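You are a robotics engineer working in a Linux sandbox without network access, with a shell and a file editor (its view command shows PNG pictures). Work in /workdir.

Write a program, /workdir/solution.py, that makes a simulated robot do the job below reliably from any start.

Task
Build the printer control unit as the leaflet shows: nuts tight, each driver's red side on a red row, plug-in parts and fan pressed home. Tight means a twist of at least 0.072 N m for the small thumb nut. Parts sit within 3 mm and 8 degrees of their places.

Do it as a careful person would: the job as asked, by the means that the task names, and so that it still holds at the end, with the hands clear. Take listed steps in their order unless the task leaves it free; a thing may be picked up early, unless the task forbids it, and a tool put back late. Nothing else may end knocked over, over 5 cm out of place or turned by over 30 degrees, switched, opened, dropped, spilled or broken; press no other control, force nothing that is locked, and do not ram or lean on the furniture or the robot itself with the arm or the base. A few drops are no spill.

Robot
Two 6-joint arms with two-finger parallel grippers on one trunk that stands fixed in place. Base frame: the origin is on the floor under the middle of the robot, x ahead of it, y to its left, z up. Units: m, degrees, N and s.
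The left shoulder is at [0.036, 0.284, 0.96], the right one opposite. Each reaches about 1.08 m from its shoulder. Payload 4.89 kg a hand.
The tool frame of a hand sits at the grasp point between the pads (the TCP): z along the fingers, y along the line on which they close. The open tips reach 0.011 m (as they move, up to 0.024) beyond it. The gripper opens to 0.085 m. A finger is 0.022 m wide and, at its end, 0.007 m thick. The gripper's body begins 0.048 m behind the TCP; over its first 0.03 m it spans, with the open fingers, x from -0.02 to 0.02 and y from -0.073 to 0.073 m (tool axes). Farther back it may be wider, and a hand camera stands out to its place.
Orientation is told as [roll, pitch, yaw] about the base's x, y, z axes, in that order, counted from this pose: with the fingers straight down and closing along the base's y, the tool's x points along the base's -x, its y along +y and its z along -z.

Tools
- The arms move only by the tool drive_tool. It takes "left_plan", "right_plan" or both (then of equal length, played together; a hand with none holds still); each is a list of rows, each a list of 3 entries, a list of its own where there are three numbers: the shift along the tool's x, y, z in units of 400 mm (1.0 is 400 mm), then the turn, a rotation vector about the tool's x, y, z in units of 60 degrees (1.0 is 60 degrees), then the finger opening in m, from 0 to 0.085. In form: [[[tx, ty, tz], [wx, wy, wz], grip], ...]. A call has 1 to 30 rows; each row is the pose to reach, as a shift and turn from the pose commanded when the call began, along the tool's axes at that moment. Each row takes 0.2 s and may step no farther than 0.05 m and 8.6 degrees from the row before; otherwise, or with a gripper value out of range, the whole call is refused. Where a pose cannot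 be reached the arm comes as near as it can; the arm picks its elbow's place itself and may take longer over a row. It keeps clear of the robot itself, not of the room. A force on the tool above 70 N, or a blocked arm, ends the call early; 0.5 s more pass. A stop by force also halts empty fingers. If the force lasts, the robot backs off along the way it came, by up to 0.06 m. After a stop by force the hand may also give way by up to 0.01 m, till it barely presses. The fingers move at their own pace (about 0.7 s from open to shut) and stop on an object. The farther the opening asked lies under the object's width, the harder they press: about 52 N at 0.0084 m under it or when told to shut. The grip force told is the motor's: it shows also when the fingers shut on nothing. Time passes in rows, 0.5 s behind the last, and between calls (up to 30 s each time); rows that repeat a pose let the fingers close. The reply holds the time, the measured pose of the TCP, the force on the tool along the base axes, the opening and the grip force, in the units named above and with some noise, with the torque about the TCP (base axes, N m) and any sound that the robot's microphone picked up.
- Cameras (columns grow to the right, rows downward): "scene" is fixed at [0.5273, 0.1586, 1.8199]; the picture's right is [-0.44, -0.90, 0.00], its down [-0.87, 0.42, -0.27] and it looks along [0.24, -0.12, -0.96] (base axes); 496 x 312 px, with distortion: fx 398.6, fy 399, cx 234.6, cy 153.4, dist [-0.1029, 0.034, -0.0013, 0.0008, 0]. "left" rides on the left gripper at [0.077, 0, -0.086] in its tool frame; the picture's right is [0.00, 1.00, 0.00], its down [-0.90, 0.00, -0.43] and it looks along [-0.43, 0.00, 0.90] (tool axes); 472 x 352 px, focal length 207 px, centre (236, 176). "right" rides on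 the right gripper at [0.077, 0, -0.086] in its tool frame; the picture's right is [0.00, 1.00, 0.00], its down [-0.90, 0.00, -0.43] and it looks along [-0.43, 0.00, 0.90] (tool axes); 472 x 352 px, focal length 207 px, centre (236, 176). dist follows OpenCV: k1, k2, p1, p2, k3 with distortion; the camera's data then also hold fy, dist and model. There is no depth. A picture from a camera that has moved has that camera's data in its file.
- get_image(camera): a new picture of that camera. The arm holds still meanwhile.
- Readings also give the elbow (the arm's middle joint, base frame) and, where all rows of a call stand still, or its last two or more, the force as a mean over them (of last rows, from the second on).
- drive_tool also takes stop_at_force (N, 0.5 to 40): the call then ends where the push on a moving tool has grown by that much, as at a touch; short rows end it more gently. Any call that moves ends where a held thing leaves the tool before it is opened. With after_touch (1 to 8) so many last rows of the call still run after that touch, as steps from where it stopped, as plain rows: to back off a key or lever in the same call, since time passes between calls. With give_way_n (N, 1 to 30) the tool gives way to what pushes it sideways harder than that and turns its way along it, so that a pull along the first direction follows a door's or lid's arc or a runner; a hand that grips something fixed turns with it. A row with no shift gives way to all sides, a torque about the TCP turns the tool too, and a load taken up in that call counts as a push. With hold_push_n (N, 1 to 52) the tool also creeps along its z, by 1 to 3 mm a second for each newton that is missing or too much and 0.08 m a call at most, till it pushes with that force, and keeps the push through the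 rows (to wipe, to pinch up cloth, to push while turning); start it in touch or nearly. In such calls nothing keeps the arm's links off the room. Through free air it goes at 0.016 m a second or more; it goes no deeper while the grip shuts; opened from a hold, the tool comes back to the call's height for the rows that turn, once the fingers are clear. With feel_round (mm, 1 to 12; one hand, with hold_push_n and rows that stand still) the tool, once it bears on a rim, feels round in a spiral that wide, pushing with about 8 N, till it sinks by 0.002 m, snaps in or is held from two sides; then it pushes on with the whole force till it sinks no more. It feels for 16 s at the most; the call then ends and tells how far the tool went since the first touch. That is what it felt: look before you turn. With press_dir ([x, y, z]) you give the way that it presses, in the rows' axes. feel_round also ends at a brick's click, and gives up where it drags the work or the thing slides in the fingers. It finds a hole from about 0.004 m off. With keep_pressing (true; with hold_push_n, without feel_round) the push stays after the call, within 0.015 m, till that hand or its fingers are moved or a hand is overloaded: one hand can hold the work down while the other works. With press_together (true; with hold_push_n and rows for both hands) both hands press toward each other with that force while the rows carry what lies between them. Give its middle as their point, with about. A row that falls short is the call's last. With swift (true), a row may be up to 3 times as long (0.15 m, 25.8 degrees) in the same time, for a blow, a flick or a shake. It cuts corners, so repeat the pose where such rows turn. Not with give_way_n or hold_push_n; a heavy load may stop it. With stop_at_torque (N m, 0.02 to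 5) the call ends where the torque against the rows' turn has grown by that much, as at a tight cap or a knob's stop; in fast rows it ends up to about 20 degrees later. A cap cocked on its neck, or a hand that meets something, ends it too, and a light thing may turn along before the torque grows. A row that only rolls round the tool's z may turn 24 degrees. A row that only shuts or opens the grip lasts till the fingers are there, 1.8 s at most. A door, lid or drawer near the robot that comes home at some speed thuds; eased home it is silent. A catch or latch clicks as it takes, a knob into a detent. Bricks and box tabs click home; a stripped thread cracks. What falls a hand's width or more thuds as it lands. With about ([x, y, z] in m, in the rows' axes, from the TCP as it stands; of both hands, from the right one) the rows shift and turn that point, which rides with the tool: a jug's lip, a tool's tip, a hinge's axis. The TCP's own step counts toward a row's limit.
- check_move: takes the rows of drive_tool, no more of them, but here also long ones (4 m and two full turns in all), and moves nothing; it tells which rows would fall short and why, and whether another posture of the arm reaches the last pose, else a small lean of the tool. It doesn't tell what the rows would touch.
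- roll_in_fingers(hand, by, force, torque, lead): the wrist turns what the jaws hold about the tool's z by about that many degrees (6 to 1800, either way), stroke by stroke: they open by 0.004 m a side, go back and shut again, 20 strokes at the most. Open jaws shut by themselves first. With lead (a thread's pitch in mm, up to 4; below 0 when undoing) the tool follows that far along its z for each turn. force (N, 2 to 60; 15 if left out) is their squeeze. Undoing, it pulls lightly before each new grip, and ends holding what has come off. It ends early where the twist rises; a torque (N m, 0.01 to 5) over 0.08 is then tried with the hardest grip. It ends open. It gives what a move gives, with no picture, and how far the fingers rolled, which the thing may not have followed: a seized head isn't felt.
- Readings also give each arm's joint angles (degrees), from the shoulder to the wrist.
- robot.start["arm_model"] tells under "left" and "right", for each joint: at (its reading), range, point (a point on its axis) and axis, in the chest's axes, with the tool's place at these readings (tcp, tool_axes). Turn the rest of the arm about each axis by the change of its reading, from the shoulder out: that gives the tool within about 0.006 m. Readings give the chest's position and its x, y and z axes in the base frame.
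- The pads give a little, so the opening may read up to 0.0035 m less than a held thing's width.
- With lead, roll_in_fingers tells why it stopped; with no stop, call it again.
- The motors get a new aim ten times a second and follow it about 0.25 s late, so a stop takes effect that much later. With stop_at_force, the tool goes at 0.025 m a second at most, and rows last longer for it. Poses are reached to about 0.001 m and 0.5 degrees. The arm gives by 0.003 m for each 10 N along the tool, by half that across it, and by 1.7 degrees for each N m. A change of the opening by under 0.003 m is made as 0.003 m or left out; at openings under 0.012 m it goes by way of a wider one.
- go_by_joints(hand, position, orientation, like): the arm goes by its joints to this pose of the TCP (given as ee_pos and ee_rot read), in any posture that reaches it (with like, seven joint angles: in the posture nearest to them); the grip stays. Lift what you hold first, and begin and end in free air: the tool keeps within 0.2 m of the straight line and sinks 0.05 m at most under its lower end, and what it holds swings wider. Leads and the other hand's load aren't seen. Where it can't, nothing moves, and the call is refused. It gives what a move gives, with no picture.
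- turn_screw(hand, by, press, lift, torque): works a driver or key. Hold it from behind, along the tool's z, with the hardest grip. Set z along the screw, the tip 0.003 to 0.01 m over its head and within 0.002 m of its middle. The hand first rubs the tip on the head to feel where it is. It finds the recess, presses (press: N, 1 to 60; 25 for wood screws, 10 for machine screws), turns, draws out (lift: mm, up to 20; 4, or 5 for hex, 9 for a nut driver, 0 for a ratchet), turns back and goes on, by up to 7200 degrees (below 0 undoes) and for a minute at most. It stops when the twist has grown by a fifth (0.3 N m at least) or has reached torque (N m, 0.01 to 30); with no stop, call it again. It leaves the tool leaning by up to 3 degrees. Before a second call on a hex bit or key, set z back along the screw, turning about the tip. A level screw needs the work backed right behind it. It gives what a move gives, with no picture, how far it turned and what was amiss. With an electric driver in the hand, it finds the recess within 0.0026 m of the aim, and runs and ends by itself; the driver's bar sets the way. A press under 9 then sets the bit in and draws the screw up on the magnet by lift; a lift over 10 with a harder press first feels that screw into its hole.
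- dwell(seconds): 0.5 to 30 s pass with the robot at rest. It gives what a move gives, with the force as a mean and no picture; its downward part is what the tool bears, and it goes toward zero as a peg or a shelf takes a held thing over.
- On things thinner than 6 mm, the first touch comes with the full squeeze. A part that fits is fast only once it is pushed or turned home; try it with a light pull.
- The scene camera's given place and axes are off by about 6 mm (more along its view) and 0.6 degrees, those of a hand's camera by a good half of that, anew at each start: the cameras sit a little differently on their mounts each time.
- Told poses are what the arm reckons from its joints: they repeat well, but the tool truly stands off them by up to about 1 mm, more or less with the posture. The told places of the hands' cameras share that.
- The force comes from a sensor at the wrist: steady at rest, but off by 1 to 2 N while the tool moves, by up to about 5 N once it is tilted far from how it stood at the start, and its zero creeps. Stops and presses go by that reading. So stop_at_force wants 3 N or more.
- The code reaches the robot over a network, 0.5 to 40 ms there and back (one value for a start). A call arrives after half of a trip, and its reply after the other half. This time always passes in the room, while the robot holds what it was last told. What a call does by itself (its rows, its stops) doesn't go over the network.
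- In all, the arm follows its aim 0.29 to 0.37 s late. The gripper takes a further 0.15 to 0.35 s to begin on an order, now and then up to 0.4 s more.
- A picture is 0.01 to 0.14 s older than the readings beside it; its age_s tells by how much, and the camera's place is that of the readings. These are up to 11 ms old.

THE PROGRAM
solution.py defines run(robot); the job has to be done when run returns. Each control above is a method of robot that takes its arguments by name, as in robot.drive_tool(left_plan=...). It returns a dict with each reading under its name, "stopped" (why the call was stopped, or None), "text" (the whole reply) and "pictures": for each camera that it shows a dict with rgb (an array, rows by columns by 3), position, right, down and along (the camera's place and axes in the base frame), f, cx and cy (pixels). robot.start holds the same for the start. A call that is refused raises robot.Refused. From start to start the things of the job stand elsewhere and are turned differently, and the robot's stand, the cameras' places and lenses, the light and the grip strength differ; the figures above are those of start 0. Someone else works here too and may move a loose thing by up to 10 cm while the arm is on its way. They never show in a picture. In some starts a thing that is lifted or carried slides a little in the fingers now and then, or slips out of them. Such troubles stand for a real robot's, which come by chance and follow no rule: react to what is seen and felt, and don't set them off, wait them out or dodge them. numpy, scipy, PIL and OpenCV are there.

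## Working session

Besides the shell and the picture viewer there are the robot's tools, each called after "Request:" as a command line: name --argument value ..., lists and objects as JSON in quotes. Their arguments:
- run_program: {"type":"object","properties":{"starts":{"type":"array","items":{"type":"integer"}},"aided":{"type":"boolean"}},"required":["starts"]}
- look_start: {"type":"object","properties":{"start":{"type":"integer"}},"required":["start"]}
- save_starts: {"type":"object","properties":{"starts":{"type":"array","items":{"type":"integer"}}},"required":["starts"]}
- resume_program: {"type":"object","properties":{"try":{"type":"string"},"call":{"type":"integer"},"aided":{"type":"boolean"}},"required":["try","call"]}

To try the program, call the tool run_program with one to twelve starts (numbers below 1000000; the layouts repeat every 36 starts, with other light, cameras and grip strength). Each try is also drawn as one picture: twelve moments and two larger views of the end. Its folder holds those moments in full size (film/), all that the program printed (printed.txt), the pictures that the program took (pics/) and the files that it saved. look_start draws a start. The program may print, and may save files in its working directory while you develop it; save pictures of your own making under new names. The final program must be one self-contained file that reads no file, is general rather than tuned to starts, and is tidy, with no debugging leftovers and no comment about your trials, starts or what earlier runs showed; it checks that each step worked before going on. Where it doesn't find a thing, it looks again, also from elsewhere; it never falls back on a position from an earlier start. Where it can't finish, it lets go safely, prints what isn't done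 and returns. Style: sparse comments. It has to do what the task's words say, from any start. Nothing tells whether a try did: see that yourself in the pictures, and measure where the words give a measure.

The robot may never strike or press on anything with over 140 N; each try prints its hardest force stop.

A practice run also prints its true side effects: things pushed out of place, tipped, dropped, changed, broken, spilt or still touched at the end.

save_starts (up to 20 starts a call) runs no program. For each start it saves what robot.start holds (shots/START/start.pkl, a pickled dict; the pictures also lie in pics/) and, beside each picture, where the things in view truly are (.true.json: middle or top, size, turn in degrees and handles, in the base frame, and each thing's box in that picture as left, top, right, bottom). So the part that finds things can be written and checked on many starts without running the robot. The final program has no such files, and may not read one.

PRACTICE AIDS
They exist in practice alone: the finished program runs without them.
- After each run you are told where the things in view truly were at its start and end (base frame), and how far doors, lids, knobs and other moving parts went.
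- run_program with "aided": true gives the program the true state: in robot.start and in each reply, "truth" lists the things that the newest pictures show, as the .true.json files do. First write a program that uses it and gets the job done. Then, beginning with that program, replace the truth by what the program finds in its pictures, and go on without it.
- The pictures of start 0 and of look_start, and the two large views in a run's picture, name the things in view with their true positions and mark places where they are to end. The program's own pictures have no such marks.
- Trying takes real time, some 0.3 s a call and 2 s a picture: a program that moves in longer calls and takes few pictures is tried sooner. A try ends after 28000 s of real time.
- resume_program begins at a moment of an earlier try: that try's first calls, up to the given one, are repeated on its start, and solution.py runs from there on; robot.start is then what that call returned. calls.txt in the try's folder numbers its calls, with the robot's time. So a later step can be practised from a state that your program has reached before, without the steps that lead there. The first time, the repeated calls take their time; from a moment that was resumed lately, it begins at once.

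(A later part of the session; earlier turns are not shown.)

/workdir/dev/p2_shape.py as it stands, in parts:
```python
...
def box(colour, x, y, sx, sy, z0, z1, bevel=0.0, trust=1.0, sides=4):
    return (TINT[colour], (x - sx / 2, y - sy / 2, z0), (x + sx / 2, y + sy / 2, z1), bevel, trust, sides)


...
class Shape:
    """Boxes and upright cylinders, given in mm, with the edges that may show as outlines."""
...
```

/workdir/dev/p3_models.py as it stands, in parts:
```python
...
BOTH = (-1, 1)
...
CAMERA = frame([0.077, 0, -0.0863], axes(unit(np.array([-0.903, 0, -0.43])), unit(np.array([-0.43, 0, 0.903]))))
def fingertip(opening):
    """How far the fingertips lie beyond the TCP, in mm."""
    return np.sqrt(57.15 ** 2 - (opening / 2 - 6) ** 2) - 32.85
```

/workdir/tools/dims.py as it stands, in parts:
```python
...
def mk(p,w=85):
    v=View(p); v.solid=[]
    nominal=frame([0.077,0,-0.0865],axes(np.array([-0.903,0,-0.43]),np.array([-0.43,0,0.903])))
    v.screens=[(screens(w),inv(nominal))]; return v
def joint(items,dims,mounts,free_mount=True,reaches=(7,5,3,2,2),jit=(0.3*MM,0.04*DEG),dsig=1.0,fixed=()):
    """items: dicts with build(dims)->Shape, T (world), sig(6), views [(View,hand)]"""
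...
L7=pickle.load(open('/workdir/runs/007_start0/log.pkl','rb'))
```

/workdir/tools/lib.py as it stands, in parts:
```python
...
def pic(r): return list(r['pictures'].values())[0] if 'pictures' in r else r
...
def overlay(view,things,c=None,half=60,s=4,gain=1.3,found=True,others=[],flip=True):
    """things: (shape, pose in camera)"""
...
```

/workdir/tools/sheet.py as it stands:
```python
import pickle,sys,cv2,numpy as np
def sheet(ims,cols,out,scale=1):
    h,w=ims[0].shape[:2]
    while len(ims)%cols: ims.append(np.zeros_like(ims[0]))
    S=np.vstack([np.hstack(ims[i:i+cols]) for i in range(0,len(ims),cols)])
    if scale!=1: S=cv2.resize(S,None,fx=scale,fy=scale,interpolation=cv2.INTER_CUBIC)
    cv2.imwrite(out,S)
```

Request:
run_program --starts '[0,1,2,3,4,5,6,7,8,9,10,11]' --aided true

```text
start 0: the program ran to its end; ended at 29 s after 26 calls; force stops 0; side effects: none; picture: runs/008_start0/film.png
truly, at the start (base frame, m): power supply middle [0.857, 0.002, 0.758], turned -92.0 degrees; printer mainboard middle [0.909, -0.286, 0.747], turned -98.0 degrees; nylon standoff middle [0.657, 0.149, 0.736], turned 104.0 degrees; nylon standoff middle [0.763, -0.062, 0.736], turned 57.0 degrees; nylon standoff middle [0.704, 0.369, 0.736], turned -164.0 degrees; small thumb nut middle [0.829, -0.179, 0.736], turned -139.0 degrees; small thumb nut middle [0.692, -0.389, 0.736], turned -155.0 degrees; small thumb nut middle [0.681, -0.074, 0.736], turned 68.0 degrees; small thumb nut middle [0.738, -0.351, 0.736], turned 165.0 degrees; stepper driver middle [0.769, 0.164, 0.737], turned 17.0 degrees; stepper driver middle [0.946, 0.193, 0.737], turned 2.0 degrees; stepper driver middle [0.89, -0.147, 0.737], turned 105.0 degrees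; stepper driver middle [0.774, 0.337, 0.737], turned -6.0 degrees; red fuse middle [0.859, 0.165, 0.737], turned 103.0 degrees; blue fuse middle [0.781, 0.23, 0.732], turned 89.0 degrees; yellow relay middle [0.77, 0.275, 0.737], turned -99.0 degrees
truly, at the end (base frame, m): power supply middle [0.857, 0.002, 0.758], turned -92.0 degrees; printer mainboard middle [0.909, -0.286, 0.747], turned -98.0 degrees; nylon standoff middle [0.945, 0.027, 0.736], turned 78.0 degrees; nylon standoff middle [0.763, -0.062, 0.736], turned 57.0 degrees; nylon standoff middle [0.704, 0.369, 0.736], turned -164.0 degrees; small thumb nut middle [0.829, -0.179, 0.736], turned -139.0 degrees; small thumb nut middle [0.692, -0.389, 0.736], turned -155.0 degrees; small thumb nut middle [0.681, -0.074, 0.736], turned 68.0 degrees; small thumb nut middle [0.738, -0.351, 0.736], turned 165.0 degrees; stepper driver middle [0.769, 0.164, 0.737], turned 17.0 degrees; stepper driver middle [0.946, 0.193, 0.737], turned 2.0 degrees; stepper driver middle [0.89, -0.147, 0.737], turned 105.0 degrees; stepper driver middle [0.774, 0.337, 0.737], turned -6.0 degrees; red fuse middle [0.859, 0.165, 0.737], turned 103.0 degrees; blue fuse middle [0.781, 0.23, 0.732], turned 89.0 degrees; yellow relay middle [0.77, 0.275, 0.737], turned -99.0 degrees

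start 1: the program ran to its end; ended at 30 s after 26 calls; force stops 0; side effects: none; picture: runs/008_start1/film.png
truly, at the start (base frame, m): power supply middle [0.87, -0.027, 0.758], turned -98.0 degrees; printer mainboard middle [0.863, -0.295, 0.747], turned -67.0 degrees; nylon standoff middle [0.681, -0.061, 0.736], turned -107.0 degrees; nylon standoff middle [0.711, 0.01, 0.736], turned 8.0 degrees; nylon standoff middle [0.721, 0.224, 0.736], turned 18.0 degrees; nylon standoff middle [0.657, 0.155, 0.736], turned -51.0 degrees; small thumb nut middle [0.691, -0.346, 0.736], turned -62.0 degrees; small thumb nut middle [0.757, -0.238, 0.736], turned 5.0 degrees; small thumb nut middle [0.738, -0.338, 0.736], turned 62.0 degrees; small thumb nut middle [0.701, 0.044, 0.736], turned -78.0 degrees; stepper driver middle [0.762, 0.128, 0.737], turned -14.0 degrees; stepper driver middle [0.728, 0.182, 0.737], turned -62.0 degrees; stepper driver middle [0.733, 0.311, 0.737], turned 32.0 degrees; stepper driver middle [0.788, 0.388, 0.737], turned 11.0 degrees; red fuse middle [0.963, 0.315, 0.732], turned 42.0 degrees; blue fuse middle [0.804, 0.228, 0.732], turned 11.0 degrees
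truly, at the end (base frame, m): power supply middle [0.87, -0.027, 0.758], turned -98.0 degrees; printer mainboard middle [0.863, -0.295, 0.747], turned -67.0 degrees; nylon standoff middle [0.681, -0.061, 0.736], turned -107.0 degrees; nylon standoff middle [0.657, 0.155, 0.736], turned -51.0 degrees; small thumb nut middle [0.691, -0.346, 0.736], turned -62.0 degrees; small thumb nut middle [0.757, -0.238, 0.736], turned 5.0 degrees; small thumb nut middle [0.738, -0.338, 0.736], turned 62.0 degrees; small thumb nut middle [0.701, 0.044, 0.736], turned -78.0 degrees; stepper driver middle [0.762, 0.128, 0.737], turned -14.0 degrees; stepper driver middle [0.728, 0.182, 0.737], turned -62.0 degrees; stepper driver middle [0.733, 0.311, 0.737], turned 32.0 degrees; stepper driver middle [0.788, 0.388, 0.737], turned 11.0 degrees; red fuse middle [0.963, 0.315, 0.732], turned 42.0 degrees; blue fuse middle [0.804, 0.228, 0.732], turned 11.0 degrees; yellow relay middle [0.756, 0.019, 0.737], turned -113.0 degrees; green terminal plug middle [0.938, 0.252, 0.736], turned 25.0 degrees

start 2: the program ran to its end; ended at 30 s after 26 calls; force stops 0; side effects: none; picture: runs/008_start2/film.png
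truly, at the start (base frame, m): power supply middle [0.867, 0.002, 0.758], turned -90.0 degrees; printer mainboard middle [0.807, -0.275, 0.747], turned -77.0 degrees; nylon standoff middle [0.947, 0.13, 0.736], turned 87.0 degrees; nylon standoff middle [0.689, 0.316, 0.736], turned 1.0 degrees; nylon standoff middle [0.762, 0.126, 0.736], turned 41.0 degrees; nylon standoff middle [0.672, 0.252, 0.736], turned -17.0 degrees; small thumb nut middle [0.817, -0.144, 0.736], turned 144.0 degrees; small thumb nut middle [0.667, -0.266, 0.736], turned -122.0 degrees; small thumb nut middle [0.731, 0.174, 0.736], turned -80.0 degrees; small thumb nut middle [0.673, -0.192, 0.736], turned 112.0 degrees; stepper driver middle [0.743, 0.385, 0.737], turned -102.0 degrees; stepper driver middle [0.712, 0.011, 0.737], turned -94.0 degrees; stepper driver middle [0.841, 0.391, 0.737], turned -158.0 degrees; stepper driver middle [0.72, 0.225, 0.737], turned -89.0 degrees; red fuse middle [0.923, 0.23, 0.732], turned 88.0 degrees; blue fuse middle [0.668, 0.195, 0.732], turned 95.0 degrees
truly, at the end (base frame, m): power supply middle [0.867, 0.002, 0.758], turned -90.0 degrees; printer mainboard middle [0.807, -0.275, 0.747], turned -77.0 degrees; nylon standoff middle [0.947, 0.13, 0.736], turned 87.0 degrees; nylon standoff middle [0.689, 0.316, 0.736], turned 1.0 degrees; nylon standoff middle [0.762, 0.126, 0.736], turned 41.0 degrees; nylon standoff middle [0.672, 0.252, 0.736], turned -17.0 degrees; small thumb nut middle [0.817, -0.144, 0.736], turned 144.0 degrees; small thumb nut middle [0.667, -0.266, 0.736], turned -122.0 degrees; small thumb nut middle [0.731, 0.174, 0.736], turned -80.0 degrees; small thumb nut middle [0.673, -0.192, 0.736], turned 112.0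 degrees; stepper driver middle [0.743, 0.385, 0.737], turned -102.0 degrees; stepper driver middle [0.712, 0.011, 0.737], turned -94.0 degrees; stepper driver middle [0.841, 0.391, 0.737], turned -158.0 degrees; stepper driver middle [0.72, 0.225, 0.737], turned -89.0 degrees; red fuse middle [0.923, 0.23, 0.732], turned 88.0 degrees; blue fuse middle [0.668, 0.195, 0.732], turned 95.0 degrees

start 3: the program ran to its end; ended at 29 s after 26 calls; force stops 0; side effects: none; picture: runs/008_start3/film.png
truly, at the start (base frame, m): power supply middle [0.883, -0.022, 0.758], turned -88.0 degrees; printer mainboard middle [0.878, -0.257, 0.747], turned -62.0 degrees; nylon standoff middle [0.768, 0.221, 0.736], turned 90.0 degrees; nylon standoff middle [0.785, -0.062, 0.736], turned 40.0 degrees; nylon standoff middle [0.939, 0.13, 0.736], turned -81.0 degrees; nylon standoff middle [0.893, 0.442, 0.736], turned 146.0 degrees; small thumb nut middle [0.731, -0.212, 0.736], turned 114.0 degrees; small thumb nut middle [0.691, -0.208, 0.736], turned -88.0 degrees; small thumb nut middle [0.746, -0.309, 0.736], turned 141.0 degrees; small thumb nut middle [0.77, -0.26, 0.736], turned 49.0 degrees; stepper driver middle [0.845, 0.408, 0.737], turned 152.0 degrees; stepper driver middle [0.929, 0.356, 0.737], turned -160.0 degrees; stepper driver middle [0.717, 0.244, 0.737], turned 174.0 degrees; stepper driver middle [0.795, 0.186, 0.737], turned -162.0 degrees; red fuse middle [0.717, 0.369, 0.732], turned 173.0 degrees; blue fuse middle [0.733, 0.171, 0.732], turned 167.0 degrees
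truly, at the end (base frame, m): power supply middle [0.883, -0.022, 0.758], turned -88.0 degrees; printer mainboard middle [0.878, -0.257, 0.747], turned -62.0 degrees; nylon standoff middle [0.768, 0.221, 0.736], turned 90.0 degrees; nylon standoff middle [0.785, -0.062, 0.736], turned 40.0 degrees; nylon standoff middle [0.939, 0.13, 0.736], turned -81.0 degrees; nylon standoff middle [0.893, 0.442, 0.736], turned 146.0 degrees; small thumb nut middle [0.731, -0.212, 0.736], turned 114.0 degrees; small thumb nut middle [0.691, -0.208, 0.736], turned -88.0 degrees; small thumb nut middle [0.746, -0.309, 0.736], turned 141.0 degrees; small thumb nut middle [0.77, -0.26, 0.736], turned 49.0 degrees; stepper driver middle [0.845, 0.408, 0.737], turned 152.0 degrees; stepper driver middle [0.929, 0.356, 0.737], turned -160.0 degrees; stepper driver middle [0.717, 0.244, 0.737], turned 174.0 degrees; stepper driver middle [0.795, 0.186, 0.737], turned -162.0 degrees; red fuse middle [0.717, 0.369, 0.732], turned 173.0 degrees; blue fuse middle [0.733, 0.171, 0.732], turned 167.0 degrees

start 4: the program ran to its end; ended at 29 s after 26 calls; force stops 0; side effects: none; picture: runs/008_start4/film.png
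truly, at the start (base frame, m): power supply middle [0.86, -0.1, 0.758], turned -90.0 degrees; printer mainboard middle [0.772, -0.339, 0.747], turned -123.0 degrees; nylon standoff middle [0.768, -0.048, 0.736], turned 80.0 degrees; nylon standoff middle [0.679, 0.005, 0.736], turned -43.0 degrees; nylon standoff middle [0.939, 0.274, 0.736], turned 25.0 degrees; small thumb nut middle [0.695, -0.166, 0.736], turned -27.0 degrees; small thumb nut middle [0.653, -0.298, 0.736], turned -99.0 degrees; small thumb nut middle [0.735, -0.097, 0.736], turned 89.0 degrees; small thumb nut middle [0.932, -0.309, 0.736], turned -159.0 degrees; stepper driver middle [0.801, 0.287, 0.737], turned -40.0 degrees; stepper driver middle [0.727, 0.129, 0.737], turned -70.0 degrees; stepper driver middle [0.765, -0.154, 0.737], turned 95.0 degrees; stepper driver middle [0.74, -0.007, 0.737], turned 99.0 degrees; red fuse middle [0.925, 0.183, 0.732], turned 176.0 degrees; blue fuse middle [0.703, 0.049, 0.732], turned 178.0 degrees; yellow relay middle [0.912, 0.112, 0.742], turned -55.0 degrees
truly, at the end (base frame, m): power supply middle [0.86, -0.1, 0.758], turned -90.0 degrees; printer mainboard middle [0.772, -0.339, 0.747], turned -123.0 degrees; nylon standoff middle [0.952, -0.153, 0.736], turned 15.0 degrees; nylon standoff middle [0.768, -0.048, 0.736], turned 80.0 degrees; nylon standoff middle [0.939, 0.274, 0.736], turned 25.0 degrees; small thumb nut middle [0.695, -0.166, 0.736], turned -27.0 degrees; small thumb nut middle [0.653, -0.298, 0.736], turned -99.0 degrees; small thumb nut middle [0.735, -0.097, 0.736], turned 89.0 degrees; small thumb nut middle [0.932, -0.309, 0.736], turned -159.0 degrees; stepper driver middle [0.801, 0.287, 0.737], turned -40.0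 degrees; stepper driver middle [0.727, 0.129, 0.737], turned -70.0 degrees; stepper driver middle [0.765, -0.154, 0.737], turned 95.0 degrees; stepper driver middle [0.74, -0.007, 0.737], turned 99.0 degrees; red fuse middle [0.925, 0.183, 0.732], turned 176.0 degrees; blue fuse middle [0.703, 0.049, 0.732], turned 178.0 degrees; yellow relay middle [0.912, 0.112, 0.742], turned -55.0 degrees

start 5: the program ran to its end; ended at 30 s after 26 calls; force stops 0; side effects: none; picture: runs/008_start5/film.png
truly, at the start (base frame, m): power supply middle [0.995, 0.059, 0.758], turned -90.0 degrees; printer mainboard middle [0.987, -0.226, 0.747], turned -93.0 degrees; nylon standoff middle [0.784, -0.105, 0.736], turned 68.0 degrees; nylon standoff middle [0.864, 0.239, 0.736], turned -126.0 degrees; nylon standoff middle [0.895, 0.115, 0.736], turned 151.0 degrees; nylon standoff middle [0.835, 0.053, 0.736], turned 92.0 degrees; small thumb nut middle [0.839, -0.06, 0.736], turned -127.0 degrees; small thumb nut middle [0.895, -0.275, 0.736], turned 29.0 degrees; small thumb nut middle [0.893, -0.314, 0.736], turned -145.0 degrees; small thumb nut middle [0.89, -0.084, 0.736], turned -127.0 degrees; stepper driver middle [0.962, 0.435, 0.737], turned -117.0 degrees; stepper driver middle [1.035, 0.313, 0.737], turned 157.0 degrees; stepper driver middle [0.815, 0.087, 0.737], turned -103.0 degrees; stepper driver middle [0.893, 0.066, 0.737], turned -111.0 degrees; red fuse middle [0.873, 0.134, 0.732], turned -126.0 degrees; blue fuse middle [0.831, 0.345, 0.732], turned 68.0 degrees
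truly, at the end (base frame, m): power supply middle [0.995, 0.059, 0.758], turned -90.0 degrees; printer mainboard middle [0.987, -0.226, 0.747], turned -93.0 degrees; nylon standoff middle [0.784, -0.105, 0.736], turned 68.0 degrees; nylon standoff middle [0.864, 0.239, 0.736], turned -126.0 degrees; nylon standoff middle [0.895, 0.115, 0.736], turned 151.0 degrees; nylon standoff middle [0.835, 0.053, 0.736], turned 92.0 degrees; small thumb nut middle [0.839, -0.06, 0.736], turned -127.0 degrees; small thumb nut middle [0.895, -0.275, 0.736], turned 29.0 degrees; small thumb nut middle [0.893, -0.314, 0.736], turned -145.0 degrees; small thumb nut middle [0.89, -0.084, 0.736], turned -127.0 degrees; stepper driver middle [0.962, 0.435, 0.737], turned -117.0 degrees; stepper driver middle [1.035, 0.313, 0.737], turned 157.0 degrees; stepper driver middle [0.815, 0.087, 0.737], turned -103.0 degrees; stepper driver middle [0.893, 0.066, 0.737], turned -111.0 degrees; red fuse middle [0.873, 0.134, 0.732], turned -126.0 degrees; blue fuse middle [0.831, 0.345, 0.732], turned 68.0 degrees

start 6: the program ran to its end; ended at 29 s after 26 calls; force stops 0; side effects: none; picture: runs/008_start6/film.png
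truly, at the start (base frame, m): power supply middle [0.848, -0.089, 0.758], turned -167.0 degrees; printer mainboard middle [0.968, -0.31, 0.747], turned -101.0 degrees; nylon standoff middle [0.91, 0.347, 0.736], turned 158.0 degrees; nylon standoff middle [0.977, 0.038, 0.736], turned -139.0 degrees; nylon standoff middle [0.804, 0.256, 0.736], turned -10.0 degrees; nylon standoff middle [0.725, 0.015, 0.736], turned -31.0 degrees; small thumb nut middle [0.835, -0.333, 0.736], turned -137.0 degrees; small thumb nut middle [0.733, -0.261, 0.736], turned -129.0 degrees; small thumb nut middle [0.7, -0.059, 0.736], turned -93.0 degrees; small thumb nut middle [0.744, -0.34, 0.736], turned -149.0 degrees; stepper driver middle [0.976, 0.379, 0.737], turned 130.0 degrees; stepper driver middle [0.841, 0.051, 0.737], turned -50.0 degrees; stepper driver middle [0.792, 0.341, 0.737], turned 166.0 degrees; stepper driver middle [0.885, 0.387, 0.737], turned -168.0 degrees; red fuse middle [0.833, 0.181, 0.732], turned -76.0 degrees; blue fuse middle [0.818, 0.302, 0.732], turned -172.0 degrees
truly, at the end (base frame, m): power supply middle [0.848, -0.089, 0.758], turned -167.0 degrees; printer mainboard middle [0.968, -0.31, 0.747], turned -101.0 degrees; nylon standoff middle [0.91, 0.347, 0.736], turned 158.0 degrees; nylon standoff middle [0.977, 0.038, 0.736], turned -139.0 degrees; nylon standoff middle [0.804, 0.256, 0.736], turned -10.0 degrees; nylon standoff middle [0.725, 0.015, 0.736], turned -31.0 degrees; small thumb nut middle [0.835, -0.333, 0.736], turned -137.0 degrees; small thumb nut middle [0.733, -0.261, 0.736], turned -129.0 degrees; small thumb nut middle [0.7, -0.059, 0.736], turned -93.0 degrees; small thumb nut middle [0.744, -0.34, 0.736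], turned -149.0 degrees; stepper driver middle [0.976, 0.379, 0.737], turned 130.0 degrees; stepper driver middle [0.841, 0.051, 0.737], turned -50.0 degrees; stepper driver middle [0.792, 0.341, 0.737], turned 166.0 degrees; stepper driver middle [0.885, 0.387, 0.737], turned -168.0 degrees; red fuse middle [0.833, 0.181, 0.732], turned -76.0 degrees; blue fuse middle [0.818, 0.302, 0.732], turned -172.0 degrees

start 7: the program ran to its end; ended at 29 s after 26 calls; force stops 0; side effects: none; picture: runs/008_start7/film.png
truly, at the start (base frame, m): power supply middle [0.888, 0.026, 0.758], turned -85.0 degrees; printer mainboard middle [0.851, -0.236, 0.747], turned -101.0 degrees; nylon standoff middle [0.74, 0.241, 0.736], turned 19.0 degrees; nylon standoff middle [0.675, 0.338, 0.736], turned 111.0 degrees; nylon standoff middle [0.675, 0.468, 0.736], turned -149.0 degrees; nylon standoff middle [0.754, 0.369, 0.736], turned 88.0 degrees; small thumb nut middle [0.754, -0.155, 0.736], turned 68.0 degrees; small thumb nut middle [0.673, -0.329, 0.736], turned -131.0 degrees; small thumb nut middle [0.671, -0.177, 0.736], turned -95.0 degrees; small thumb nut middle [0.817, -0.113, 0.736], turned 12.0 degrees; stepper driver middle [0.805, 0.444, 0.737], turned -19.0 degrees; stepper driver middle [0.934, 0.435, 0.737], turned -91.0 degrees; stepper driver middle [0.678, 0.149, 0.737], turned -60.0 degrees; stepper driver middle [0.777, 0.515, 0.737], turned 107.0 degrees; red fuse middle [0.711, 0.158, 0.732], turned 153.0 degrees; blue fuse middle [0.679, 0.39, 0.732], turned 160.0 degrees
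truly, at the end (base frame, m): power supply middle [0.888, 0.026, 0.758], turned -85.0 degrees; printer mainboard middle [0.851, -0.236, 0.747], turned -101.0 degrees; small thumb nut middle [0.754, -0.155, 0.736], turned 68.0 degrees; small thumb nut middle [0.673, -0.329, 0.736], turned -131.0 degrees; small thumb nut middle [0.671, -0.177, 0.736], turned -95.0 degrees; small thumb nut middle [0.817, -0.113, 0.736], turned 12.0 degrees; stepper driver middle [0.805, 0.444, 0.737], turned -19.0 degrees; stepper driver middle [0.934, 0.435, 0.737], turned -91.0 degrees; stepper driver middle [0.678, 0.149, 0.737], turned -60.0 degrees; stepper driver middle [0.777, 0.515, 0.737], turned 107.0 degrees; red fuse middle [0.711, 0.158, 0.732], turned 153.0 degrees; blue fuse middle [0.679, 0.39, 0.732], turned 160.0 degrees; yellow relay middle [0.949, 0.187, 0.737], turned -40.0 degrees; green terminal plug middle [0.808, 0.309, 0.738], turned -179.0 degrees; green terminal plug middle [0.703, 0.234, 0.736], turned 178.0 degrees; orange fan bridge middle [0.716, -0.043, 0.752], turned -157.0 degrees

start 8: the program ran to its end; ended at 29 s after 26 calls; force stops 0; side effects: none; picture: runs/008_start8/film.png
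truly, at the start (base frame, m): power supply middle [0.883, -0.11, 0.758], turned -92.0 degrees; printer mainboard middle [0.895, -0.398, 0.747], turned -90.0 degrees; nylon standoff middle [0.661, -0.26, 0.736], turned 149.0 degrees; nylon standoff middle [0.796, -0.032, 0.736], turned 139.0 degrees; nylon standoff middle [0.661, 0.189, 0.736], turned 87.0 degrees; nylon standoff middle [0.69, 0.12, 0.736], turned -64.0 degrees; small thumb nut middle [0.649, -0.041, 0.736], turned -43.0 degrees; small thumb nut middle [0.702, -0.275, 0.736], turned -46.0 degrees; small thumb nut middle [0.743, -0.337, 0.736], turned -22.0 degrees; small thumb nut middle [0.828, -0.339, 0.736], turned 178.0 degrees; stepper driver middle [0.822, 0.059, 0.742], turned -45.0 degrees; stepper driver middle [0.933, 0.126, 0.737], turned 108.0 degrees; stepper driver middle [0.77, 0.086, 0.737], turned 151.0 degrees; stepper driver middle [0.72, 0.006, 0.737], turned -54.0 degrees; red fuse middle [0.768, 0.361, 0.732], turned 35.0 degrees; blue fuse middle [0.711, 0.091, 0.732], turned 39.0 degrees
truly, at the end (base frame, m): power supply middle [0.883, -0.11, 0.758], turned -92.0 degrees; printer mainboard middle [0.895, -0.398, 0.747], turned -90.0 degrees; nylon standoff middle [0.661, -0.26, 0.736], turned 149.0 degrees; nylon standoff middle [0.796, -0.032, 0.736], turned 139.0 degrees; small thumb nut middle [0.702, -0.275, 0.736], turned -46.0 degrees; small thumb nut middle [0.743, -0.337, 0.736], turned -22.0 degrees; small thumb nut middle [0.828, -0.339, 0.736], turned 178.0 degrees; stepper driver middle [0.822, 0.059, 0.742], turned -45.0 degrees; stepper driver middle [0.933, 0.126, 0.737], turned 108.0 degrees; stepper driver middle [0.77, 0.086, 0.737], turned 151.0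 degrees; red fuse middle [0.768, 0.361, 0.732], turned 35.0 degrees; yellow relay middle [0.799, 0.309, 0.737], turned 71.0 degrees; green terminal plug middle [0.665, -0.118, 0.736], turned -94.0 degrees; orange fan bridge middle [0.753, -0.161, 0.752], turned 10.0 degrees; black crank handle middle [0.73, 0.45, 0.743], turned -90.0 degrees; blue bobbin middle [0.81, 0.45, 0.746], turned -90.0 degrees

start 9: the program ran to its end; ended at 31 s after 26 calls; force stops 0; side effects: none; picture: runs/008_start9/film.png
truly, at the start (base frame, m): power supply middle [0.889, 0.02, 0.758], turned -87.0 degrees; printer mainboard middle [0.89, -0.2, 0.747], turned -90.0 degrees; nylon standoff middle [0.661, 0.129, 0.736], turned -66.0 degrees; nylon standoff middle [0.75, 0.162, 0.736], turned 114.0 degrees; nylon standoff middle [0.689, 0.2, 0.736], turned 100.0 degrees; nylon standoff middle [0.787, 0.428, 0.736], turned -132.0 degrees; small thumb nut middle [0.669, -0.191, 0.736], turned -122.0 degrees; small thumb nut middle [0.951, -0.258, 0.736], turned 9.0 degrees; small thumb nut middle [0.815, -0.185, 0.736], turned -102.0 degrees; small thumb nut middle [0.756, -0.13, 0.736], turned -50.0 degrees; stepper driver middle [0.941, 0.251, 0.737], turned -139.0 degrees; stepper driver middle [0.858, 0.478, 0.737], turned -136.0 degrees; stepper driver middle [0.675, 0.317, 0.737], turned 92.0 degrees; stepper driver middle [0.772, 0.114, 0.737], turned -105.0 degrees; red fuse middle [0.863, 0.285, 0.737], turned 74.0 degrees; blue fuse middle [0.872, 0.379, 0.737], turned 9.0 degrees
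truly, at the end (base frame, m): power supply middle [0.889, 0.02, 0.758], turned -87.0 degrees; printer mainboard middle [0.89, -0.2, 0.747], turned -90.0 degrees; small thumb nut middle [0.669, -0.191, 0.736], turned -122.0 degrees; small thumb nut middle [0.951, -0.258, 0.736], turned 9.0 degrees; small thumb nut middle [0.815, -0.185, 0.736], turned -102.0 degrees; small thumb nut middle [0.756, -0.13, 0.736], turned -50.0 degrees; stepper driver middle [0.941, 0.251, 0.737], turned -139.0 degrees; stepper driver middle [0.772, 0.114, 0.737], turned -105.0 degrees; red fuse middle [0.863, 0.285, 0.737], turned 74.0 degrees; blue fuse middle [0.872, 0.379, 0.737], turned 9.0 degrees; yellow relay middle [0.938, 0.344, 0.737], turned -70.0 degrees; green terminal plug middle [0.751, 0.213, 0.736], turned 91.0 degrees; orange fan bridge middle [0.728, -0.015, 0.752], turned 99.0 degrees; black crank handle middle [0.73, 0.6, 0.743], turned -90.0 degrees; large thumb nut middle [0.72, 0.66, 0.737], turned -90.0 degrees; grey parts caddy middle [0.843, 0.29, 0.737], turned -103.0 degrees

start 10: the program ran to its end; ended at 30 s after 26 calls; force stops 0; side effects: none; picture: runs/008_start10/film.png
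truly, at the start (base frame, m): power supply middle [0.843, 0.107, 0.758], turned -179.0 degrees; printer mainboard middle [0.92, -0.19, 0.747], turned -84.0 degrees; nylon standoff middle [0.671, 0.108, 0.736], turned -49.0 degrees; nylon standoff middle [0.828, 0.199, 0.736], turned 162.0 degrees; nylon standoff middle [0.873, 0.216, 0.736], turned -45.0 degrees; nylon standoff middle [0.921, 0.52, 0.736], turned -112.0 degrees; small thumb nut middle [0.782, -0.178, 0.736], turned -70.0 degrees; small thumb nut middle [0.69, -0.173, 0.736], turned -180.0 degrees; small thumb nut middle [0.723, -0.282, 0.736], turned -54.0 degrees; small thumb nut middle [0.911, -0.055, 0.736], turned -155.0 degrees; stepper driver middle [0.745, 0.325, 0.737], turned 18.0 degrees; stepper driver middle [0.776, 0.43, 0.737], turned 120.0 degrees; stepper driver middle [0.671, 0.371, 0.737], turned -173.0 degrees; stepper driver middle [0.826, 0.525, 0.737], turned -27.0 degrees; red fuse middle [0.705, 0.294, 0.732], turned 78.0 degrees; blue fuse middle [0.936, 0.436, 0.737], turned -14.0 degrees
truly, at the end (base frame, m): power supply middle [0.843, 0.107, 0.758], turned -179.0 degrees; printer mainboard middle [0.92, -0.19, 0.747], turned -84.0 degrees; nylon standoff middle [0.828, 0.199, 0.736], turned 162.0 degrees; nylon standoff middle [0.873, 0.216, 0.736], turned -45.0 degrees; nylon standoff middle [0.921, 0.52, 0.736], turned -112.0 degrees; small thumb nut middle [0.782, -0.178, 0.736], turned -70.0 degrees; small thumb nut middle [0.69, -0.173, 0.736], turned -180.0 degrees; small thumb nut middle [0.723, -0.282, 0.736], turned -54.0 degrees; small thumb nut middle [0.911, -0.055, 0.736], turned -155.0 degrees; stepper driver middle [0.745, 0.325, 0.737], turned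 18.0 degrees; stepper driver middle [0.776, 0.43, 0.737], turned 120.0 degrees; stepper driver middle [0.671, 0.371, 0.737], turned -173.0 degrees; stepper driver middle [0.826, 0.525, 0.737], turned -27.0 degrees; red fuse middle [0.705, 0.294, 0.732], turned 78.0 degrees; blue fuse middle [0.936, 0.436, 0.737], turned -14.0 degrees; yellow relay middle [0.694, 0.207, 0.737], turned -82.0 degrees

start 11: the program ran to its end; ended at 30 s after 26 calls; force stops 0; side effects: none; picture: runs/008_start11/film.png
truly, at the start (base frame, m): power supply middle [0.937, -0.02, 0.758], turned -84.0 degrees; printer mainboard middle [0.906, -0.252, 0.747], turned -97.0 degrees; nylon standoff middle [0.825, 0.208, 0.736], turned 166.0 degrees; nylon standoff middle [0.805, 0.415, 0.736], turned 89.0 degrees; nylon standoff middle [0.733, 0.043, 0.736], turned 178.0 degrees; small thumb nut middle [0.991, -0.21, 0.736], turned -46.0 degrees; small thumb nut middle [0.834, -0.067, 0.736], turned -13.0 degrees; small thumb nut middle [0.804, -0.12, 0.736], turned 123.0 degrees; small thumb nut middle [0.784, -0.249, 0.736], turned 177.0 degrees; stepper driver middle [0.781, 0.246, 0.737], turned -62.0 degrees; stepper driver middle [0.751, 0.148, 0.737], turned 141.0 degrees; stepper driver middle [0.824, 0.018, 0.737], turned 128.0 degrees; stepper driver middle [0.773, 0.089, 0.737], turned -2.0 degrees; red fuse middle [0.728, 0.383, 0.732], turned -139.0 degrees; blue fuse middle [0.818, 0.361, 0.732], turned 57.0 degrees; yellow relay middle [0.919, 0.392, 0.737], turned -120.0 degrees
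truly, at the end (base frame, m): power supply middle [0.937, -0.02, 0.758], turned -84.0 degrees; printer mainboard middle [0.906, -0.252, 0.747], turned -97.0 degrees; nylon standoff middle [0.825, 0.208, 0.736], turned 166.0 degrees; nylon standoff middle [0.805, 0.415, 0.736], turned 89.0 degrees; nylon standoff middle [0.822, 0.088, 0.736], turned -28.0 degrees; small thumb nut middle [0.991, -0.21, 0.736], turned -46.0 degrees; small thumb nut middle [0.834, -0.067, 0.736], turned -13.0 degrees; small thumb nut middle [0.804, -0.12, 0.736], turned 123.0 degrees; small thumb nut middle [0.784, -0.249, 0.736], turned 177.0 degrees; stepper driver middle [0.781, 0.246, 0.737], turned -62.0 degrees; stepper driver middle [0.751, 0.148, 0.737], turned 141.0 degrees; stepper driver middle [0.824, 0.018, 0.737], turned 128.0 degrees; stepper driver middle [0.773, 0.089, 0.737], turned -2.0 degrees; red fuse middle [0.728, 0.383, 0.732], turned -139.0 degrees; blue fuse middle [0.818, 0.361, 0.732], turned 57.0 degrees; yellow relay middle [0.919, 0.392, 0.737], turned -120.0 degrees
```

```bash
cd /workdir; ls runs; ls -la --time-style=full-iso runs/*/log.pkl | tail -13
```

```text
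003_start14
004_start0
005_start0
006_start0
007_start0
008_start0
008_start1
008_start10
008_start11
008_start2
008_start3
008_start4
008_start5
008_start6
008_start7
008_start8
008_start9
-rw-r--r-- 1 agent agent 12998372 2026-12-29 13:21:41.383571699 +0000 runs/007_start0/log.pkl
-rw-r--r-- 1 agent agent  6022314 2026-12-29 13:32:19.607595025 +0000 runs/008_start0/log.pkl
-rw-r--r-- 1 agent agent  6022357 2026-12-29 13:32:04.321432354 +0000 runs/008_start1/log.pkl
-rw-r--r-- 1 agent agent  6022314 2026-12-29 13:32:35.379595602 +0000 runs/008_start10/log.pkl
-rw-r--r-- 1 agent agent  6022310 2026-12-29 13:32:03.651594442 +0000 runs/008_start11/log.pkl
-rw-r--r-- 1 agent agent  6022315 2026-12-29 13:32:01.131594350 +0000 runs/008_start2/log.pkl
-rw-r--r-- 1 agent agent  6022324 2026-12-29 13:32:17.899594963 +0000 runs/008_start3/log.pkl
-rw-r--r-- 1 agent agent  6022336 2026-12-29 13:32:19.907670025 +0000 runs/008_start4/log.pkl
-rw-r--r-- 1 agent agent  6022324 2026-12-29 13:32:35.185741834 +0000 runs/008_start5/log.pkl
-rw-r--r-- 1 agent agent  6022324 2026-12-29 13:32:32.953440257 +0000 runs/008_start6/log.pkl
-rw-r--r-- 1 agent agent  6022372 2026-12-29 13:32:35.567595609 +0000 runs/008_start7/log.pkl
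-rw-r--r-- 1 agent agent  6022349 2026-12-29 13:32:03.275594428 +0000 runs/008_start8/log.pkl
-rw-r--r-- 1 agent agent  6022312 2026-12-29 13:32:21.559595097 +0000 runs/008_start9/log.pkl
```

```bash
cd /workdir && python3 - <<'E'
exec(open('/workdir/tools/zoom.py').read())
L=pickle.load(open('runs/008_start9/log.pkl','rb'))
ims=[np.ascontiguousarray(L[i]['rgb'][::-1,::-1,::-1]) for i in (3,4,5,11,10,9,2,1,0,6,7,8)]
sheet(ims,3,'v/a.png')
seen={}
import glob
for f in glob.glob('runs/008*/log.pkl'):
  for p in pickle.load(open(f,'rb')):
    for t in p['truth']['things'] if isinstance(p['truth'],dict) else p['truth']: seen[t['name']]=t
for t in seen.values(): print(t['name'],t['size'],t['centre'],t['tilt'])
E
```

```text
power supply [0.215, 0.115, 0.056] [0.889, 0.02, 0.758] 0
printer mainboard [0.18, 0.056, 0.01] [0.89, -0.2, 0.747] 0
nylon standoff [0.013, 0.013, 0.012] [0.689, 0.2, 0.736] 0
small thumb nut [0.016, 0.016, 0.012] [0.756, -0.13, 0.736] 0
stepper driver [0.015, 0.02, 0.022] [0.772, 0.114, 0.737] 104
red fuse [0.005, 0.019, 0.019] [0.863, 0.285, 0.737] 87
blue fuse [0.005, 0.019, 0.019] [0.872, 0.379, 0.737] 87
yellow relay [0.016, 0.015, 0.027] [0.938, 0.344, 0.737] 90
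green terminal plug [0.012, 0.016, 0.021] [0.688, 0.181, 0.736] 90
orange fan bridge [0.044, 0.094, 0.057] [0.753, -0.161, 0.752] 90
board rest [0.122, 0.05, 0.012] [0.895, -0.398, 0.736] 0
hot end leaflet [0.36, 0.178, 0.239] [1.071, -0.325, 0.85] 0
black crank handle [0.018, 0.018, 0.027] [0.73, 0.45, 0.743] 0
```

View /workdir/v/a.png

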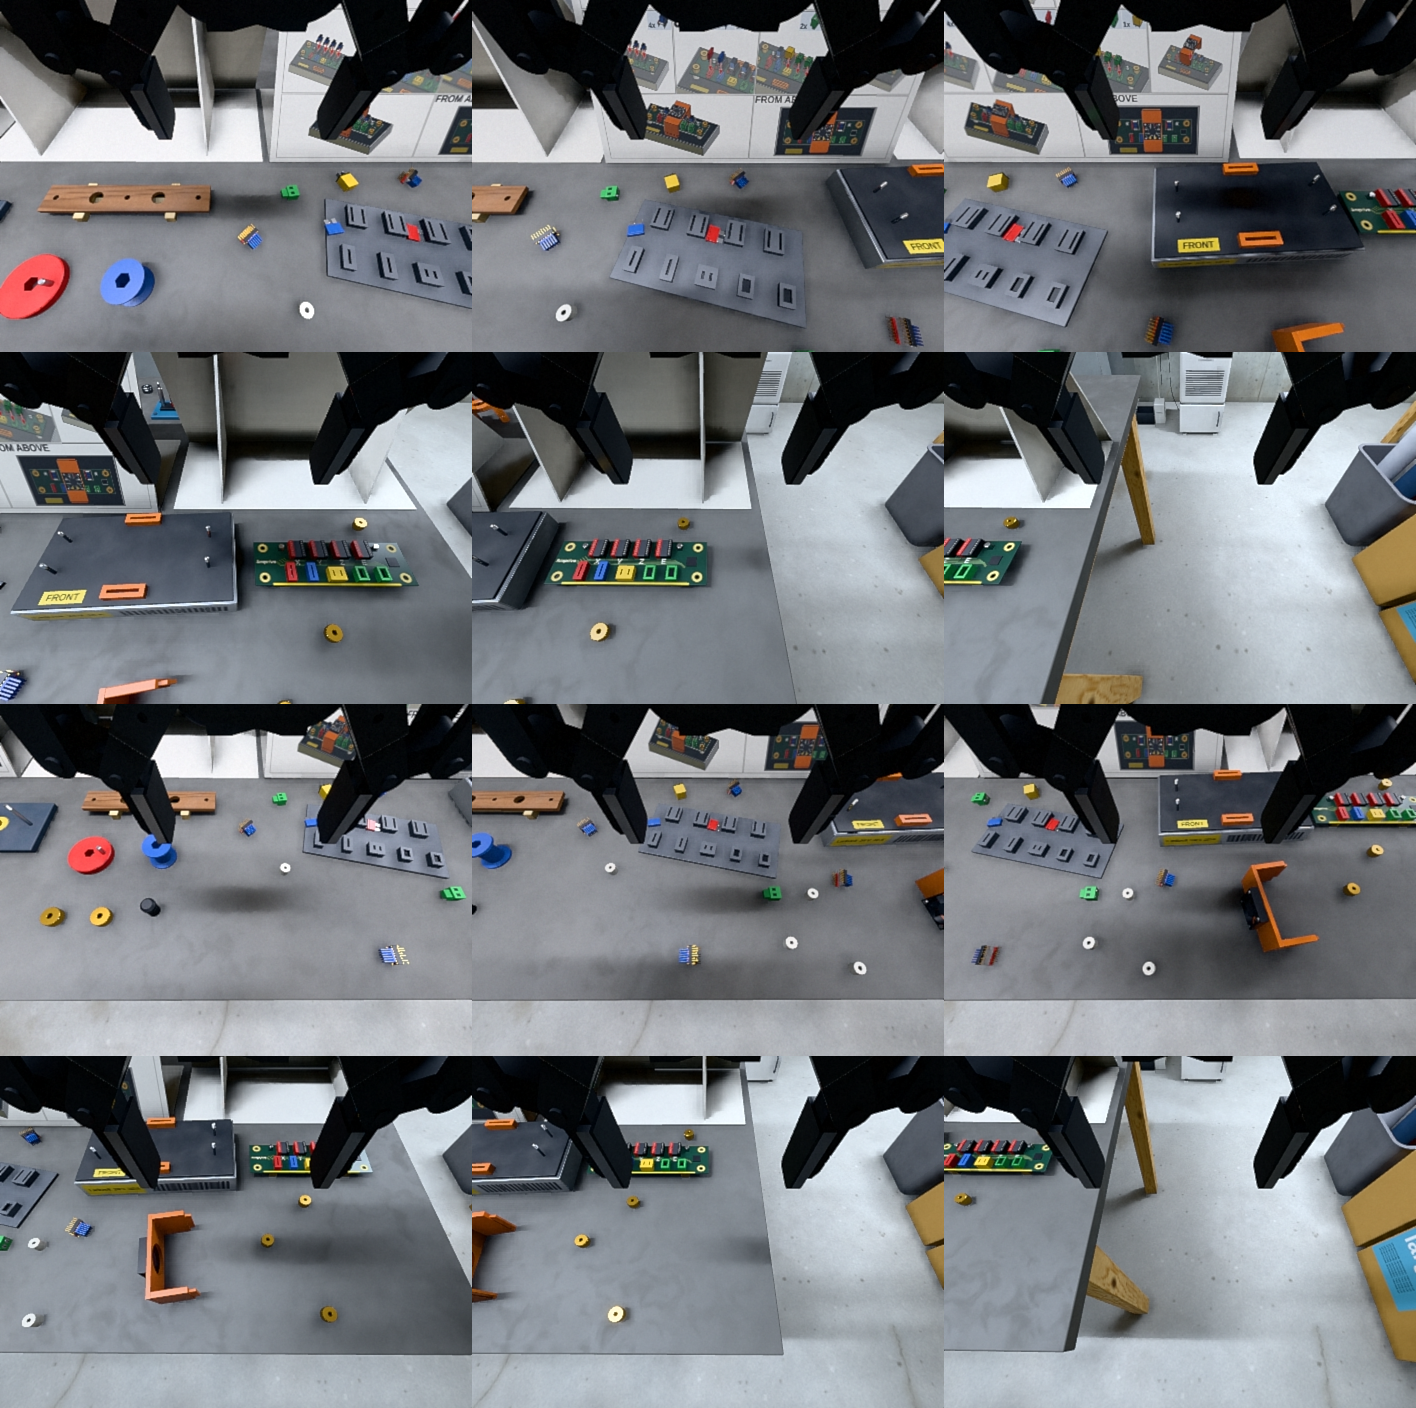

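```bash
cd /workdir && cat > /tmp/t5.py <<'E'
exec(open('/workdir/tools/dims.py').read())
r3=pickle.load(open('/tmp/r3.pkl','rb'))
L6=pickle.load(open('/workdir/runs/006_start0/log.pkl','rb'))
items=[]
def pads(w):
    def build(d):
        g=w/2+d['dg']; t=fingertip(w)+d['dt']; s=[]
        for k in BOTH:
            s+=[box('black',d['dx'],k*(g+d['sil']/2),d['sx'],d['sil'],t-d['sl'],t,trust=1),
                box('steel',d['dx'],k*(g+(d['sil']+d['th'])/2),d['sx'],d['th']-d['sil'],t-d['sl'],t,trust=1),
                box('black',d['dx'],k*(g+(d['th']+d['bk'])/2),d['bx'],d['bk']-d['th'],t-d['sl'],t-d['bt'],trust=0.5),
                box('black',0,k*(g+15),28,30,t-55,t-37.5,trust=0)]
        return Shape(s)
    return build
for p in [L6[i] for i in range(5)]+[L7[0],L7[6],L7[11]]:
    st=p['state']; w=st['right_grip_width']*1000; v=mk(pic(p)); v.screens=[]; v.told=CAMERA
    items.append(dict(name='w%.1f'%w,build=pads(w),T=np.eye(4),sig=[1e-6]*6,views=[(v,'right')]))
dims=dict(dg=0,dt=0,dx=0,sx=22,sil=1.3,th=7,bk=13,bx=15,bt=5,sl=37.5)
r=joint(items,dims,{'right':r3['mounts']['right']},reaches=(5,4,3,2,2),free_mount=False,jit=(1e-6,1e-6),fixed=['sx','bx'])
r=joint(items,dims,{'right':r3['mounts']['right']},reaches=(5,4,3,2,2),free_mount=True,jit=(1e-6,1e-6),fixed=['sx','bx','dx','dt','dg'])
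print(r['mounts']['right'][:3,3],r3['mounts']['right'][:3,3])
sheet([overlay(v,[(s,T)],c=np.array([236,245]),half=(130,55),s=3,gain=1.8) for k in r['shots'] for v,s,T in k],2,'/workdir/v/a.png')
E
python3 /tmp/t5.py | grep -v '^w'
```

```text
reach 5 n 2023 median|e| 0.246
reach 4 n 2064 median|e| 0.194
reach 3 n 2114 median|e| 0.178
reach 2 n 2109 median|e| 0.157
reach 2 n 2096 median|e| 0.155
{'dg': (0.09, 0.04), 'dt': (-1.67, 0.15), 'dx': (0.5, 0.11), 'sil': (1.28, 0.04), 'th': (6.44, 0.05), 'bk': (12.82, 0.07), 'bt': (6.95, 0.28), 'sl': (39.91, 0.45)}
right mount [ 0. -0.  0.] [ 0.  0. -0.] sd [0.0003 0.0003 0.0003]
jitter rms [0. 0. 0. 0. 0. 0.]
reach 5 n 2023 median|e| 0.252
reach 4 n 2074 median|e| 0.204
reach 3 n 2079 median|e| 0.185
reach 2 n 2072 median|e| 0.159
reach 2 n 2051 median|e| 0.148
{'sil': (1.31, 0.04), 'th': (6.48, 0.05), 'bk': (12.81, 0.08), 'bt': (6.82, 0.29), 'sl': (38.11, 0.62)}
right mount [0.1667 0.1076 1.8312] [ 0.1988 -0.0493  0.0355] sd [0.2008 0.5765 0.2146]
jitter rms [0. 0. 0. 0. 0. 0.]
[ 0.0025 -0.0026  0.0024] [ 0.0023 -0.0027  0.0005]
```

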